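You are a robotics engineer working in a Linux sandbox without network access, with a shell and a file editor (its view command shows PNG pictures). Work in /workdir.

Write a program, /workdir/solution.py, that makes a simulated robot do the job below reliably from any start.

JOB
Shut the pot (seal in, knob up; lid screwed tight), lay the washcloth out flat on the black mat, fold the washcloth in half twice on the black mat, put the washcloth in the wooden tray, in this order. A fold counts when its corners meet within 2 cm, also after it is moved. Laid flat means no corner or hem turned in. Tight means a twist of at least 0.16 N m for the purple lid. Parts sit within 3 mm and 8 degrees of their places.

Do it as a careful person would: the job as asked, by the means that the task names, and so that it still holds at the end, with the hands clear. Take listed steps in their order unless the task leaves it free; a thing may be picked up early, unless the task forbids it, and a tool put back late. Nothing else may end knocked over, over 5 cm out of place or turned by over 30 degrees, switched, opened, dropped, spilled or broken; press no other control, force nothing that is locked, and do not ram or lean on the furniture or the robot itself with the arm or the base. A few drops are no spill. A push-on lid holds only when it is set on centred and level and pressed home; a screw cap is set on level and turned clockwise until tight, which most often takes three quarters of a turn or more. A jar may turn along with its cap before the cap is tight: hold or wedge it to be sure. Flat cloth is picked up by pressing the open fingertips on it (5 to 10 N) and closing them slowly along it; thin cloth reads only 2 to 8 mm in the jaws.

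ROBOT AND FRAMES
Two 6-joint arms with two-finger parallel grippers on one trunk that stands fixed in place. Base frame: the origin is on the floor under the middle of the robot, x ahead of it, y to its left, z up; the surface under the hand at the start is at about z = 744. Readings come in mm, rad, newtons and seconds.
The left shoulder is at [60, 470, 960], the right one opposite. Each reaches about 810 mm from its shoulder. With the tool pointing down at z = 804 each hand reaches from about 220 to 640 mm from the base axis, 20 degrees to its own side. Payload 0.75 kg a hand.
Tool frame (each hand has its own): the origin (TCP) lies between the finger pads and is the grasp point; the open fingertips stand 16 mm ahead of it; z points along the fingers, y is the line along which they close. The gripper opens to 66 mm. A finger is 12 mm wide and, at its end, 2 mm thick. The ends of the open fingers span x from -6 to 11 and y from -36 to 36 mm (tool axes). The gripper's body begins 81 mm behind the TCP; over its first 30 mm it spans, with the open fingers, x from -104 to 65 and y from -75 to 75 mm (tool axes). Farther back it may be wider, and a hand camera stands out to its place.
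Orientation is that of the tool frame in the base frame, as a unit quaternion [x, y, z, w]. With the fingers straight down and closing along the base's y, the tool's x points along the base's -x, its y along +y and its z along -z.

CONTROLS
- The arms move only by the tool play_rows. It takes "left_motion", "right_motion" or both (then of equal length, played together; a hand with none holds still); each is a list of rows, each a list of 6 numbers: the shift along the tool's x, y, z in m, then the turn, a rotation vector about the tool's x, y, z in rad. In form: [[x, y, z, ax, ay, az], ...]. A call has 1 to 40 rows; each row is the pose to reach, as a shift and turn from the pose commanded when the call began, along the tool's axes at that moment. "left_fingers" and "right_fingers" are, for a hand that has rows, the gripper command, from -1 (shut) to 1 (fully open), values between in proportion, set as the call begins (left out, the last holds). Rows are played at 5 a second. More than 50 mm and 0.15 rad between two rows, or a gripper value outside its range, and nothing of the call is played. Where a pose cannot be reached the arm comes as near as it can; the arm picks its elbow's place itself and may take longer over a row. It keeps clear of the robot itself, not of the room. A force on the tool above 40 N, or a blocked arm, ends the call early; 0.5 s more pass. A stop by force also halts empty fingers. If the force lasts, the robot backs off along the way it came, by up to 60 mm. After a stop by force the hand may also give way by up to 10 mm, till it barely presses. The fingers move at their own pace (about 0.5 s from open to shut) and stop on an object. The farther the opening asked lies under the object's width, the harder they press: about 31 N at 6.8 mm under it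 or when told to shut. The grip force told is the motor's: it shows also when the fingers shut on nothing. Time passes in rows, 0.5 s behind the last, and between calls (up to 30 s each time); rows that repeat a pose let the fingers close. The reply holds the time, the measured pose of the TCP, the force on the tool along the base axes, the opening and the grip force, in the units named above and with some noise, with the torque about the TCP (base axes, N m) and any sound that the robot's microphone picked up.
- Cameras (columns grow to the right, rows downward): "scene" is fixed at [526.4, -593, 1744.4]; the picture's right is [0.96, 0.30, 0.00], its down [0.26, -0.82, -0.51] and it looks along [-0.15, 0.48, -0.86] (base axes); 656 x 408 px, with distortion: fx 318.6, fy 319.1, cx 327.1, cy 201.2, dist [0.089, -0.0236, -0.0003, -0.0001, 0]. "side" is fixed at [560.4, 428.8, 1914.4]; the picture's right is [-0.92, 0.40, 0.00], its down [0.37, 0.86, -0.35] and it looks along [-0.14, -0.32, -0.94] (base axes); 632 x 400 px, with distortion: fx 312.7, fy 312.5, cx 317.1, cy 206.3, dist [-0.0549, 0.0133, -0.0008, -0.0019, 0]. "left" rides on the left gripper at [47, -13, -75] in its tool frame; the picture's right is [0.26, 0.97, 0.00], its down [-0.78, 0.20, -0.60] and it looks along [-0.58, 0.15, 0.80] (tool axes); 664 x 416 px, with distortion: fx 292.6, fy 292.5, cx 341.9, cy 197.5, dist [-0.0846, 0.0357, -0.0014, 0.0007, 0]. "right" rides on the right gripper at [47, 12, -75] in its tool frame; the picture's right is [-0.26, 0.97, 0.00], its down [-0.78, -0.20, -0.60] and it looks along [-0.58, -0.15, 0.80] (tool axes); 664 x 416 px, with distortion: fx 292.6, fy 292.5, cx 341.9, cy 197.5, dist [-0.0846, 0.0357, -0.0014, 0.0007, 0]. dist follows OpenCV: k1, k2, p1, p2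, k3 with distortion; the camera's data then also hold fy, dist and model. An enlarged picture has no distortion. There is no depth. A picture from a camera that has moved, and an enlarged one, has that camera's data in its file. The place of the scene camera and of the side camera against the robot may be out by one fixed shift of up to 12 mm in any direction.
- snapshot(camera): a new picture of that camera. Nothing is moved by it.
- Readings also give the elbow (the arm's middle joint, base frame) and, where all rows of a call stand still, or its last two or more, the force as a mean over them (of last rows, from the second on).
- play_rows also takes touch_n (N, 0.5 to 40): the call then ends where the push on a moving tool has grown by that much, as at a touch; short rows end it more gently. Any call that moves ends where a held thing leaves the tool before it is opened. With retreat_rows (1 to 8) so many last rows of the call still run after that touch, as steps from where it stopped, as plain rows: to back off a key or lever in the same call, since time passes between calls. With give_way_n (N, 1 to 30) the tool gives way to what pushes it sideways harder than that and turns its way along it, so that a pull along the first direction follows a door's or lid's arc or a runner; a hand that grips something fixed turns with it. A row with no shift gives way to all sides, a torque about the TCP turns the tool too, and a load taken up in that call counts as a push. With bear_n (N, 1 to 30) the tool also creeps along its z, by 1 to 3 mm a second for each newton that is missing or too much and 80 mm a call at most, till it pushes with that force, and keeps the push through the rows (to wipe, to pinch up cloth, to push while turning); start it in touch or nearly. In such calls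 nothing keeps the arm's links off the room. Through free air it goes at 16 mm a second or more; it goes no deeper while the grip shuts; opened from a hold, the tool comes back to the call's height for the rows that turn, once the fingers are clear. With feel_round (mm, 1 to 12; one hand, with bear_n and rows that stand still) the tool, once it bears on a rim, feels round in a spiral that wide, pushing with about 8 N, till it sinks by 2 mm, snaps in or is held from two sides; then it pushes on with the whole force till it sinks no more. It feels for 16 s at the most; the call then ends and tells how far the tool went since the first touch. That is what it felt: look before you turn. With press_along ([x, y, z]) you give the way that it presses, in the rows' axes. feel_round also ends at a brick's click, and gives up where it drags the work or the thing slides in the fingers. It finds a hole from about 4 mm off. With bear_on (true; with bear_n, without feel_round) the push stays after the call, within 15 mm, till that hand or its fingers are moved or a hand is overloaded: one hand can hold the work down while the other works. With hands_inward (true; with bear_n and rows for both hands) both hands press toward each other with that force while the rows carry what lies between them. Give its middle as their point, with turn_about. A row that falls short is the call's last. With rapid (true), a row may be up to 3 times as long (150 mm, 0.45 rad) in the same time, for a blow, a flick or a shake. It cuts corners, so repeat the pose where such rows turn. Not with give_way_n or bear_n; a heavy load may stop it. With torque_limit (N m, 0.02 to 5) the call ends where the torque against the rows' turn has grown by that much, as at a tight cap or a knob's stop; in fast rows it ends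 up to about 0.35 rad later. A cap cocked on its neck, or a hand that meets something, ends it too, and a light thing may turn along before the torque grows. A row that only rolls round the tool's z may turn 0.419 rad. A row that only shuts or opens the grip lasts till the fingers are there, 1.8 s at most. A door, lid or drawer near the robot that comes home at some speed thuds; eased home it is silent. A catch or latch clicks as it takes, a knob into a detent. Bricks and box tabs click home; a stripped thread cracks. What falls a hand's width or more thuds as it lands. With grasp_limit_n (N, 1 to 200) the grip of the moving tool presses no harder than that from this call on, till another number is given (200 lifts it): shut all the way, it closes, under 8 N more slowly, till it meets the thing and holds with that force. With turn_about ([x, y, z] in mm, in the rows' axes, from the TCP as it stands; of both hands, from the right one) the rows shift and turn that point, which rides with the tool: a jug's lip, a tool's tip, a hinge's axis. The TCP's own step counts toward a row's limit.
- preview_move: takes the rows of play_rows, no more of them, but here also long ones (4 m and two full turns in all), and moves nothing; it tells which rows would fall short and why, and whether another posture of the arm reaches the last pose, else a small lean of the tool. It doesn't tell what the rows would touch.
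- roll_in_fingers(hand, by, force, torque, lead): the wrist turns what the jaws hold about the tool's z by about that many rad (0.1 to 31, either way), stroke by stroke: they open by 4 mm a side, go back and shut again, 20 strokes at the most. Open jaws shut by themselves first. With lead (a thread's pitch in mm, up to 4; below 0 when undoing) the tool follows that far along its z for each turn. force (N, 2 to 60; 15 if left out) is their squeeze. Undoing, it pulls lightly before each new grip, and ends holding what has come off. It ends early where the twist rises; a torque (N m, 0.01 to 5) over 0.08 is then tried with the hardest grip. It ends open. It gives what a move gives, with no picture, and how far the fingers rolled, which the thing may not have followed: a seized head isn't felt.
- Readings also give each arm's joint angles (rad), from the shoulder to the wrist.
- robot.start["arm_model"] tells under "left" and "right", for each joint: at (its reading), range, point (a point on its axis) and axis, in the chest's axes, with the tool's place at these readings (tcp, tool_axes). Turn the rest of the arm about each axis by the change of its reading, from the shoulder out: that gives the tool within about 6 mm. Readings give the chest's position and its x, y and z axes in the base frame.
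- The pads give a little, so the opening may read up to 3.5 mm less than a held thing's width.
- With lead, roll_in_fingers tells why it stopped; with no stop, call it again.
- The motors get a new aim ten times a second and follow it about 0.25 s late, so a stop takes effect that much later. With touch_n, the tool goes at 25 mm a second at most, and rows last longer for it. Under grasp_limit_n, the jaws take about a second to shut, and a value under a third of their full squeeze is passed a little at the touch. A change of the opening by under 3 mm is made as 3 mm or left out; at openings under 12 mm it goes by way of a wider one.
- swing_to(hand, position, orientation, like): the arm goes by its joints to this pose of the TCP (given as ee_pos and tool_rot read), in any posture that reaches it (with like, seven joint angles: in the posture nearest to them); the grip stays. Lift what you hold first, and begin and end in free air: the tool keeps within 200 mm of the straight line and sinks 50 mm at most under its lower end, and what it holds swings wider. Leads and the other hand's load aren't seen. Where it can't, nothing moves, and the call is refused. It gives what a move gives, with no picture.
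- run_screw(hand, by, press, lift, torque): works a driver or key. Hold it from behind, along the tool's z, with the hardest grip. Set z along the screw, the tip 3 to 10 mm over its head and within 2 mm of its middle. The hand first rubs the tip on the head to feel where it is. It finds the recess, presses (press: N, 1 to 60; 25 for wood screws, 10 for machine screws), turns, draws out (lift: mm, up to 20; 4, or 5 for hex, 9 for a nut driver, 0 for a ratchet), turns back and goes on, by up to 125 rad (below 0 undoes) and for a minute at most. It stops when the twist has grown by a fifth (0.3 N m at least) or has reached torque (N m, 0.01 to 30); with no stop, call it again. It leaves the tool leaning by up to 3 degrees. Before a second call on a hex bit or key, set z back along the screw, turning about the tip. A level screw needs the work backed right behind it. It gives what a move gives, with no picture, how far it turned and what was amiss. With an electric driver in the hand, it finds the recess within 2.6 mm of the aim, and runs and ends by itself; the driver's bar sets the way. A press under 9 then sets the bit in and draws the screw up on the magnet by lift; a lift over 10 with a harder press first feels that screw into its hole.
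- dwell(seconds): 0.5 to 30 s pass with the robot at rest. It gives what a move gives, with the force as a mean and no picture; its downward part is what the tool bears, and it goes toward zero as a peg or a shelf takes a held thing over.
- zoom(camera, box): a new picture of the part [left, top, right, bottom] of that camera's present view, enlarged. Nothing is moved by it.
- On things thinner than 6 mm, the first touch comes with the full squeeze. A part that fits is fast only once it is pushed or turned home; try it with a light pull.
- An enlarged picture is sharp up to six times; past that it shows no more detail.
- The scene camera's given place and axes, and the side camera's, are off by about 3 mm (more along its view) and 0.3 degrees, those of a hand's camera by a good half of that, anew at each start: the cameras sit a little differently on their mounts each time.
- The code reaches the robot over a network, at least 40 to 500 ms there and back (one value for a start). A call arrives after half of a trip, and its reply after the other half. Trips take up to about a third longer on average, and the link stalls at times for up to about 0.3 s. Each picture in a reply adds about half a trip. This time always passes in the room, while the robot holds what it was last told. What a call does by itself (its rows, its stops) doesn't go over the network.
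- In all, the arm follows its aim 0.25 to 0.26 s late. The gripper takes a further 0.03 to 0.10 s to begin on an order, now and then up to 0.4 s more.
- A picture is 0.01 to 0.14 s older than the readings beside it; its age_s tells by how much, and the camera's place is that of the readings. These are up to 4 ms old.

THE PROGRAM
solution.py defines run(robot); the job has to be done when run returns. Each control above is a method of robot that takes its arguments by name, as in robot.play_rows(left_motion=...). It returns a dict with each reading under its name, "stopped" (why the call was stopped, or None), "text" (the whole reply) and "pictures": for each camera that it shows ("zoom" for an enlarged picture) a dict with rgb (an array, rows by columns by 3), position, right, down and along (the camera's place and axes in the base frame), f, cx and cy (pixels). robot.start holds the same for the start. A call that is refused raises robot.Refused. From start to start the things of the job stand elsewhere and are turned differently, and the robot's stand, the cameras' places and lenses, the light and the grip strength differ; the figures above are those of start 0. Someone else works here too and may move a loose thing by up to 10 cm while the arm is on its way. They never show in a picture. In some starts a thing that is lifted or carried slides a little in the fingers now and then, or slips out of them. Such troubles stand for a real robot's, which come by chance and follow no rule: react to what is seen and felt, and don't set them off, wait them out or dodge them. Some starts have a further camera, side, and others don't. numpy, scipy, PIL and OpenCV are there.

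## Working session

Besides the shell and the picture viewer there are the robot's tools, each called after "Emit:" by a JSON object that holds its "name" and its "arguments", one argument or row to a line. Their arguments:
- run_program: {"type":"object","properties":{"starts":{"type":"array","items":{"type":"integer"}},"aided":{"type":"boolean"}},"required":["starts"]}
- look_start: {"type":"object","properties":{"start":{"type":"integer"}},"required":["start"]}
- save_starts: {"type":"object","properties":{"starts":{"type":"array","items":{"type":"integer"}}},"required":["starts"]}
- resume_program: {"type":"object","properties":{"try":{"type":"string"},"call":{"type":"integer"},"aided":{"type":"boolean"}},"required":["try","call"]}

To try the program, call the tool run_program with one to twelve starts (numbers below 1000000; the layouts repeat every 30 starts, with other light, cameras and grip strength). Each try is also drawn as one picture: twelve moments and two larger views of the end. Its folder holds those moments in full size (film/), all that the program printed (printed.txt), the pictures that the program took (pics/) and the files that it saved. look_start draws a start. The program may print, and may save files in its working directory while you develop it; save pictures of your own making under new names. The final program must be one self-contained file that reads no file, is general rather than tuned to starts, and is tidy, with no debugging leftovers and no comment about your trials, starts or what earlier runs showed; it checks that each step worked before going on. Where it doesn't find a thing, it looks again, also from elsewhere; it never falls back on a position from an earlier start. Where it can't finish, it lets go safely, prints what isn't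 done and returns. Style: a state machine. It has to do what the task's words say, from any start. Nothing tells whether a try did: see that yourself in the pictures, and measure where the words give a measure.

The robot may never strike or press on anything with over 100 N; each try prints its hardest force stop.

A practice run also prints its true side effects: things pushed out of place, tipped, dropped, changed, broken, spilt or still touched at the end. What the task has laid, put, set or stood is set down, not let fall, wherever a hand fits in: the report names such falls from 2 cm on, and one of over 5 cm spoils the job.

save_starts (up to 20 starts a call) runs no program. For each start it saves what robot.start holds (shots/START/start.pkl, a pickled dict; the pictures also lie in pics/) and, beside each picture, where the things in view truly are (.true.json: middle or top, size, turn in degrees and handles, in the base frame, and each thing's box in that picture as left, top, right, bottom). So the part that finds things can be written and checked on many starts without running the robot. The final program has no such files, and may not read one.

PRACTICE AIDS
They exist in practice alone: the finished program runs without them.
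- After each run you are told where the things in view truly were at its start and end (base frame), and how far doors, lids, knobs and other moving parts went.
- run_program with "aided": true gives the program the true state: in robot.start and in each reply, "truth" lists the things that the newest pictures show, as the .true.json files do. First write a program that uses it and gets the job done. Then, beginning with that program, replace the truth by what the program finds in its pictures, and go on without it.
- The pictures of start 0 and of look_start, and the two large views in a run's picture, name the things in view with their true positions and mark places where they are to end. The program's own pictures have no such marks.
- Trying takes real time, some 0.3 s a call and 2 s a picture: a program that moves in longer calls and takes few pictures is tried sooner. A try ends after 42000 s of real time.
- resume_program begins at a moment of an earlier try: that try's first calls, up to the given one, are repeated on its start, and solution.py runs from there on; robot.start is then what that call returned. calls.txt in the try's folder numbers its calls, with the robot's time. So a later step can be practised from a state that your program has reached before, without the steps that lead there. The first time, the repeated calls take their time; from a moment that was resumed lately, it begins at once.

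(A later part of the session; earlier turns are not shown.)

Emit:
{"name": "run_program", "arguments": {
  "starts": [1012,1013,1014,1015,1016,1017,1018,1019,1020,1021,1022,1023]
}}

```text
start 1012: the program ran to its end; ended at 3266 s after 1589 calls; force stops 0; side effects: none; picture: runs/258_start1012/film.png
truly, at the start (base frame, mm): body butter pot middle [357.0, 288.0, 766.0], turned -29.0 degrees; white seal middle [347.0, 376.0, 746.0], turned 119.0 degrees; purple lid middle [338.0, 474.0, 750.0], turned -165.0 degrees; washcloth middle [580.0, 389.0, 765.0], its own corners [[588.0, 389.0, 741.0], [598.0, 290.0, 750.0], [532.0, 436.0, 741.0], [555.0, 515.0, 741.0]], 24% lying open; black mat top [490.0, 0.0, 744.0], turned -90.0 degrees; cloth tray top [558.0, -396.0, 746.0], turned -100.0 degrees
truly, at the end (base frame, mm): body butter pot middle [345.0, 288.0, 766.0], turned -72.0 degrees; white seal middle [345.0, 289.0, 792.0], turned 61.0 degrees; purple lid middle [345.0, 288.0, 793.0], turned 37.0 degrees; washcloth middle [494.0, -377.0, 751.0], its own corners [[559.0, -309.0, 747.0], [558.0, -303.0, 753.0], [561.0, -299.0, 751.0], [556.0, -304.0, 749.0]], 26% lying open; black mat top [490.0, 0.0, 744.0], turned -90.0 degrees; cloth tray top [558.0, -396.0, 746.0], turned -100.0 degrees; wooden tray middle [558.0, -396.0, 754.0], turned -100.0 degrees
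stretch: the fingers got no hold of the cloth
fold_twice: the corners of the strip's tail do not meet
stretch: the cloth is out of reach
fold_once: the first fold is not neat
fold_once: the first fold is not neat
fold_once: the first fold is not neat
lay: the cloth slipped or the hand was stopped
fold_twice: the corners of the strip's tail do not meet
fold_twice: a corner of the folded cloth stands up
Done.

start 1013: the program ran to its end; ended at 637 s after 346 calls; force stops 2, the hardest at 54 N; side effects: none; picture: runs/258_start1013/film.png
truly, at the start (base frame, mm): body butter pot middle [316.0, 413.0, 766.0], turned -118.0 degrees; white seal middle [238.0, 442.0, 746.0], turned -86.0 degrees; purple lid middle [277.0, 526.0, 750.0], turned -117.0 degrees; washcloth middle [508.0, 465.0, 760.0], its own corners [[530.0, 458.0, 741.0], [565.0, 387.0, 741.0], [420.0, 462.0, 742.0], [456.0, 606.0, 743.0]], 32% lying open; black mat top [440.0, 100.0, 744.0], turned -90.0 degrees; cloth tray top [457.0, -308.0, 746.0], turned -98.0 degrees
truly, at the end (base frame, mm): body butter pot middle [279.0, 520.0, 766.0], turned -86.0 degrees; white seal middle [278.0, 520.0, 792.0], turned -56.0 degrees; purple lid middle [279.0, 520.0, 793.0], turned 160.0 degrees; washcloth middle [393.0, -294.0, 750.0], its own corners [[457.0, -218.0, 757.0], [444.0, -237.0, 748.0], [449.0, -214.0, 748.0], [457.0, -213.0, 749.0]], 26% lying open; black mat top [440.0, 100.0, 744.0], turned -90.0 degrees; cloth tray top [457.0, -308.0, 746.0], turned -98.0 degrees; wooden tray middle [457.0, -308.0, 754.0], turned -98.0 degrees
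set_lid_on: the lid does not sit level on the neck
look_at_lid: the capped pot was not found within reach
set_lid_on: the pot was not found within reach
Done.

start 1014: the program ran to its end; ended at 1115 s after 556 calls; force stops 0; side effects: none; picture: runs/258_start1014/film.png
truly, at the start (base frame, mm): body butter pot middle [332.0, 393.0, 766.0], turned -32.0 degrees; white seal middle [302.0, 480.0, 746.0], turned 97.0 degrees; purple lid middle [416.0, 602.0, 750.0], turned 58.0 degrees; washcloth middle [567.0, 470.0, 764.0], its own corners [[575.0, 477.0, 741.0], [606.0, 374.0, 748.0], [503.0, 510.0, 741.0], [573.0, 600.0, 745.0]], 23% lying open; black mat top [490.0, 100.0, 744.0], turned -90.0 degrees; cloth tray top [522.0, -302.0, 746.0], turned -96.0 degrees
truly, at the end (base frame, mm): body butter pot middle [325.0, 395.0, 766.0], turned -40.0 degrees; white seal middle [325.0, 395.0, 792.0], turned 70.0 degrees; purple lid middle [325.0, 395.0, 793.0], turned -85.0 degrees; washcloth middle [462.0, -294.0, 750.0], its own corners [[529.0, -218.0, 753.0], [524.0, -212.0, 752.0], [518.0, -216.0, 751.0], [524.0, -223.0, 750.0]], 27% lying open; black mat top [490.0, 100.0, 744.0], turned -90.0 degrees; cloth tray top [522.0, -302.0, 746.0], turned -96.0 degrees; wooden tray middle [522.0, -302.0, 754.0], turned -96.0 degrees
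trail: from close by the cloth does not look as it did
fold_twice: the corners of the strip's tail do not meet
fold_twice: the corners of the strip's tail do not meet
Done.

start 1015: the program ran to its end; ended at 3734 s after 1516 calls; force stops 0; side effects: none; picture: runs/258_start1015/film.png
truly, at the start (base frame, mm): body butter pot middle [305.0, 290.0, 766.0], turned 112.0 degrees; white seal middle [452.0, 281.0, 746.0], turned -134.0 degrees; purple lid middle [493.0, 537.0, 750.0], turned 129.0 degrees; washcloth middle [597.0, 357.0, 758.0], its own corners [[633.0, 369.0, 745.0], [647.0, 262.0, 755.0], [536.0, 333.0, 742.0], [540.0, 493.0, 742.0]], 34% lying open; black mat top [540.0, 0.0, 744.0], turned -90.0 degrees; cloth tray top [560.0, -387.0, 746.0], turned -90.0 degrees
truly, at the end (base frame, mm): body butter pot middle [354.0, 307.0, 766.0], turned 86.0 degrees; white seal middle [354.0, 307.0, 792.0], turned -154.0 degrees; purple lid middle [354.0, 307.0, 793.0], turned -19.0 degrees; washcloth middle [503.0, -389.0, 750.0], its own corners [[563.0, -312.0, 747.0], [549.0, -309.0, 757.0], [553.0, -304.0, 754.0], [556.0, -305.0, 747.0]], 27% lying open; black mat top [540.0, 0.0, 744.0], turned -90.0 degrees; cloth tray top [560.0, -389.0, 746.0], turned -90.0 degrees; wooden tray middle [560.0, -389.0, 754.0], turned -90.0 degrees
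stretch: the cloth slipped or the hand was stopped
fold_twice: the corners of the strip's tail do not meet
fold_twice: the corners of the strip's tail do not meet
lay: the cloth slipped or the hand was stopped
lay: the cloth slipped or the hand was stopped
fold_once: the first fold is not neat
fold_twice: the corners of the strip's tail do not meet
trail: the fingers got no hold of the cloth
fold_twice: a corner of the folded cloth stands up
Done.

start 1016: the program ran to its end; ended at 514 s after 282 calls; force stops 0; side effects: none; picture: runs/258_start1016/film.png
truly, at the start (base frame, mm): body butter pot middle [359.0, 287.0, 766.0], turned 99.0 degrees; white seal middle [375.0, 390.0, 746.0], turned 108.0 degrees; purple lid middle [484.0, 545.0, 750.0], turned 43.0 degrees; washcloth middle [629.0, 344.0, 766.0], its own corners [[626.0, 337.0, 741.0], [658.0, 246.0, 749.0], [556.0, 376.0, 741.0], [622.0, 486.0, 741.0]], 25% lying open; black mat top [540.0, 0.0, 744.0], turned -90.0 degrees; cloth tray top [586.0, -406.0, 746.0], turned -83.0 degrees
truly, at the end (base frame, mm): body butter pot middle [355.0, 284.0, 766.0], turned 61.0 degrees; white seal middle [354.0, 284.0, 792.0], turned 51.0 degrees; purple lid middle [355.0, 284.0, 793.0], turned -135.0 degrees; washcloth middle [531.0, -415.0, 750.0], its own corners [[577.0, -326.0, 748.0], [584.0, -338.0, 747.0], [580.0, -331.0, 757.0], [578.0, -325.0, 750.0]], 27% lying open; black mat top [540.0, 0.0, 744.0], turned -90.0 degrees; cloth tray top [586.0, -408.0, 746.0], turned -83.0 degrees; wooden tray middle [586.0, -408.0, 754.0], turned -83.0 degrees
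Done.

start 1017: the program ran to its end; ended at 2795 s after 1334 calls; force stops 0; side effects: none; picture: runs/258_start1017/film.png
truly, at the start (base frame, mm): body butter pot middle [392.0, 283.0, 766.0], turned 119.0 degrees; white seal middle [422.0, 377.0, 746.0], turned -171.0 degrees; purple lid middle [389.0, 484.0, 750.0], turned -93.0 degrees; washcloth middle [614.0, 378.0, 757.0], its own corners [[634.0, 372.0, 741.0], [620.0, 285.0, 741.0], [538.0, 445.0, 741.0], [600.0, 518.0, 747.0]], 27% lying open; black mat top [540.0, 0.0, 744.0], turned -90.0 degrees; cloth tray top [607.0, -371.0, 746.0], turned -97.0 degrees
truly, at the end (base frame, mm): body butter pot middle [388.0, 288.0, 766.0], turned 94.0 degrees; white seal middle [387.0, 289.0, 792.0], turned 149.0 degrees; purple lid middle [388.0, 288.0, 793.0], turned 130.0 degrees; washcloth middle [548.0, -366.0, 751.0], its own corners [[611.0, -288.0, 750.0], [620.0, -302.0, 747.0], [611.0, -295.0, 760.0], [609.0, -289.0, 758.0]], 26% lying open; black mat top [540.0, 0.0, 744.0], turned -90.0 degrees; cloth tray top [607.0, -373.0, 746.0], turned -97.0 degrees; wooden tray middle [607.0, -373.0, 754.0], turned -97.0 degrees
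fold_twice: the corners of the strip's tail do not meet
fold_twice: the corners of the strip's tail do not meet
fold_twice: the corners of the strip's tail do not meet
stow: the fingers got no hold of the cloth
fold_twice: a corner of the folded cloth stands up
Done.

start 1018: the program ran to its end; ended at 655 s after 343 calls; force stops 0; side effects: none; picture: runs/258_start1018/film.png
truly, at the start (base frame, mm): body butter pot middle [378.0, 364.0, 766.0], turned 94.0 degrees; white seal middle [335.0, 501.0, 746.0], turned -24.0 degrees; purple lid middle [431.0, 571.0, 750.0], turned 79.0 degrees; washcloth middle [556.0, 422.0, 760.0], its own corners [[582.0, 416.0, 741.0], [624.0, 332.0, 751.0], [497.0, 378.0, 743.0], [511.0, 569.0, 742.0]], 34% lying open; black mat top [490.0, 50.0, 744.0], turned -90.0 degrees; cloth tray top [531.0, -329.0, 746.0], turned -97.0 degrees; wooden tray middle [531.0, -329.0, 754.0], turned -97.0 degrees
truly, at the end (base frame, mm): body butter pot middle [375.0, 360.0, 766.0], turned 77.0 degrees; white seal middle [374.0, 360.0, 792.0], turned -67.0 degrees; purple lid middle [375.0, 360.0, 793.0], turned -79.0 degrees; washcloth middle [470.0, -322.0, 751.0], its own corners [[540.0, -252.0, 747.0], [542.0, -247.0, 748.0], [541.0, -250.0, 750.0], [545.0, -262.0, 747.0]], 26% lying open; black mat top [490.0, 50.0, 744.0], turned -90.0 degrees; cloth tray top [531.0, -330.0, 746.0], turned -97.0 degrees; wooden tray middle [531.0, -330.0, 754.0], turned -97.0 degrees
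lay: the cloth slipped or the hand was stopped
Done.

start 1019: the program ran to its end; ended at 487 s after 250 calls; force stops 0; side effects: none; picture: runs/258_start1019/film.png
truly, at the start (base frame, mm): body butter pot middle [348.0, 278.0, 766.0], turned -176.0 degrees; white seal middle [407.0, 524.0, 746.0], turned 71.0 degrees; purple lid middle [315.0, 374.0, 750.0], turned -179.0 degrees; washcloth middle [579.0, 399.0, 757.0], its own corners [[626.0, 402.0, 742.0], [637.0, 322.0, 741.0], [527.0, 400.0, 741.0], [527.0, 555.0, 743.0]], 34% lying open; black mat top [490.0, 0.0, 744.0], turned -90.0 degrees; cloth tray top [499.0, -372.0, 746.0], turned -86.0 degrees
truly, at the end (base frame, mm): body butter pot middle [343.0, 278.0, 766.0], turned 173.0 degrees; white seal middle [342.0, 279.0, 792.0], turned 19.0 degrees; purple lid middle [343.0, 278.0, 793.0], turned 75.0 degrees; washcloth middle [436.0, -371.0, 750.0], its own corners [[491.0, -289.0, 749.0], [495.0, -299.0, 747.0], [493.0, -289.0, 754.0], [493.0, -286.0, 750.0]], 26% lying open; black mat top [490.0, 0.0, 744.0], turned -90.0 degrees; cloth tray top [499.0, -372.0, 746.0], turned -86.0 degrees; wooden tray middle [499.0, -372.0, 754.0], turned -86.0 degrees
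Done.

start 1020: the program ran to its end; ended at 444 s after 240 calls; force stops 0; side effects: none; picture: runs/258_start1020/film.png
truly, at the start (base frame, mm): body butter pot middle [329.0, 371.0, 766.0], turned -95.0 degrees; white seal middle [411.0, 619.0, 746.0], turned 43.0 degrees; purple lid middle [316.0, 464.0, 750.0], turned -130.0 degrees; washcloth middle [558.0, 479.0, 757.0], its own corners [[566.0, 471.0, 741.0], [602.0, 387.0, 741.0], [498.0, 544.0, 741.0], [534.0, 623.0, 746.0]], 30% lying open; black mat top [490.0, 50.0, 744.0], turned -90.0 degrees; cloth tray top [495.0, -364.0, 746.0], turned -90.0 degrees
truly, at the end (base frame, mm): body butter pot middle [319.0, 376.0, 766.0], turned -116.0 degrees; white seal middle [319.0, 376.0, 792.0], turned 24.0 degrees; purple lid middle [319.0, 376.0, 793.0], turned 124.0 degrees; washcloth middle [436.0, -362.0, 750.0], its own corners [[493.0, -285.0, 750.0], [497.0, -290.0, 747.0], [498.0, -282.0, 756.0], [496.0, -279.0, 751.0]], 26% lying open; black mat top [490.0, 50.0, 744.0], turned -90.0 degrees; cloth tray top [495.0, -364.0, 746.0], turned -90.0 degrees; wooden tray middle [495.0, -364.0, 754.0], turned -90.0 degrees
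Done.

start 1021: the program ran to its end; ended at 526 s after 290 calls; force stops 0; side effects: none; picture: runs/258_start1021/film.png
truly, at the start (base frame, mm): body butter pot middle [446.0, 289.0, 766.0], turned -64.0 degrees; white seal middle [361.0, 307.0, 746.0], turned -175.0 degrees; purple lid middle [412.0, 507.0, 750.0], turned -92.0 degrees; washcloth middle [627.0, 368.0, 763.0], its own corners [[663.0, 378.0, 741.0], [699.0, 279.0, 749.0], [511.0, 372.0, 741.0], [567.0, 476.0, 741.0]], 26% lying open; black mat top [540.0, 0.0, 744.0], turned -90.0 degrees; cloth tray top [532.0, -413.0, 746.0], turned -75.0 degrees
truly, at the end (base frame, mm): body butter pot middle [440.0, 292.0, 766.0], turned -70.0 degrees; white seal middle [440.0, 293.0, 792.0], turned -99.0 degrees; purple lid middle [440.0, 292.0, 793.0], turned 148.0 degrees; washcloth middle [557.0, -414.0, 750.0], its own corners [[601.0, -326.0, 747.0], [595.0, -322.0, 752.0], [592.0, -321.0, 751.0], [594.0, -324.0, 749.0]], 26% lying open; black mat top [540.0, 0.0, 744.0], turned -90.0 degrees; cloth tray top [534.0, -417.0, 746.0], turned -74.0 degrees; wooden tray middle [534.0, -417.0, 754.0], turned -74.0 degrees
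insert_seal: the seal did not get to the pot
Done.

start 1022: the program ran to its end; ended at 707 s after 396 calls; force stops 0; side effects: none; picture: runs/258_start1022/film.png
truly, at the start (base frame, mm): body butter pot middle [317.0, 628.0, 766.0], turned -85.0 degrees; white seal middle [350.0, 352.0, 746.0], turned 7.0 degrees; purple lid middle [325.0, 471.0, 750.0], turned 90.0 degrees; washcloth middle [563.0, 427.0, 763.0], its own corners [[598.0, 436.0, 748.0], [598.0, 324.0, 752.0], [485.0, 411.0, 744.0], [493.0, 538.0, 746.0]], 24% lying open; black mat top [490.0, 50.0, 744.0], turned -90.0 degrees; cloth tray top [509.0, -322.0, 746.0], turned -94.0 degrees
truly, at the end (base frame, mm): body butter pot middle [313.0, 574.0, 766.0], turned -87.0 degrees; white seal middle [312.0, 574.0, 792.0], turned 6.0 degrees; purple lid middle [313.0, 574.0, 793.0], turned 10.0 degrees; washcloth middle [450.0, -313.0, 750.0], its own corners [[520.0, -242.0, 747.0], [514.0, -239.0, 753.0], [504.0, -231.0, 753.0], [505.0, -232.0, 760.0]], 26% lying open; black mat top [490.0, 50.0, 744.0], turned -90.0 degrees; cloth tray top [509.0, -322.0, 746.0], turned -94.0 degrees; wooden tray middle [509.0, -322.0, 754.0], turned -94.0 degrees
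fold_twice: a corner of the folded cloth stands up
Done.

start 1023: the program ran to its end; ended at 642 s after 339 calls; force stops 0; side effects: none; picture: runs/258_start1023/film.png
truly, at the start (base frame, mm): body butter pot middle [446.0, 355.0, 766.0], turned 69.0 degrees; white seal middle [415.0, 537.0, 746.0], turned -52.0 degrees; purple lid middle [506.0, 480.0, 751.0], turned 1.0 degrees; washcloth middle [615.0, 383.0, 757.0], its own corners [[627.0, 353.0, 745.0], [673.0, 286.0, 741.0], [543.0, 415.0, 745.0], [616.0, 528.0, 743.0]], 33% lying open; black mat top [590.0, 0.0, 744.0], turned -90.0 degrees; cloth tray top [541.0, -382.0, 746.0], turned -90.0 degrees
truly, at the end (base frame, mm): body butter pot middle [431.0, 354.0, 766.0], turned 41.0 degrees; white seal middle [430.0, 355.0, 792.0], turned -107.0 degrees; purple lid middle [431.0, 354.0, 793.0], turned -93.0 degrees; washcloth middle [493.0, -382.0, 751.0], its own corners [[537.0, -295.0, 749.0], [539.0, -298.0, 759.0], [560.0, -305.0, 751.0], [531.0, -298.0, 748.0]], 27% lying open; black mat top [590.0, 0.0, 744.0], turned -90.0 degrees; cloth tray top [541.0, -383.0, 746.0], turned -90.0 degrees; wooden tray middle [541.0, -383.0, 754.0], turned -90.0 degrees
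Done.
```

```bash
cd /workdir && ls -d runs/258* 2>/dev/null | head -20; ls | head -80; cmp solution.py final_258.py && echo same
```

```text
runs/258_start1012
runs/258_start1013
runs/258_start1014
runs/258_start1015
runs/258_start1016
runs/258_start1017
runs/258_start1018
runs/258_start1019
runs/258_start1020
runs/258_start1021
runs/258_start1022
runs/258_start1023
__pycache__
build
exp
final_252.py
final_258.py
lg
mk
old
pics
queue.txt
rl
runs
sh
shots
show
solution.py
src
src_ctx11
src_ctx13
src_ctx15
src_ctx16
src_ctx18
src_ctx19
src_ctx20a
src_ctx20b
src_ctx21a
src_ctx22a
src_ctx22b
src_ctx24
src_ctx24b
src_ctx25
src_ctx25b
src_ctx26a
src_ctx27a
src_ctx28
src_ctx28b
src_ctx29
src_ctx29b
src_ctx8
start0
tools
v
viz
same
```

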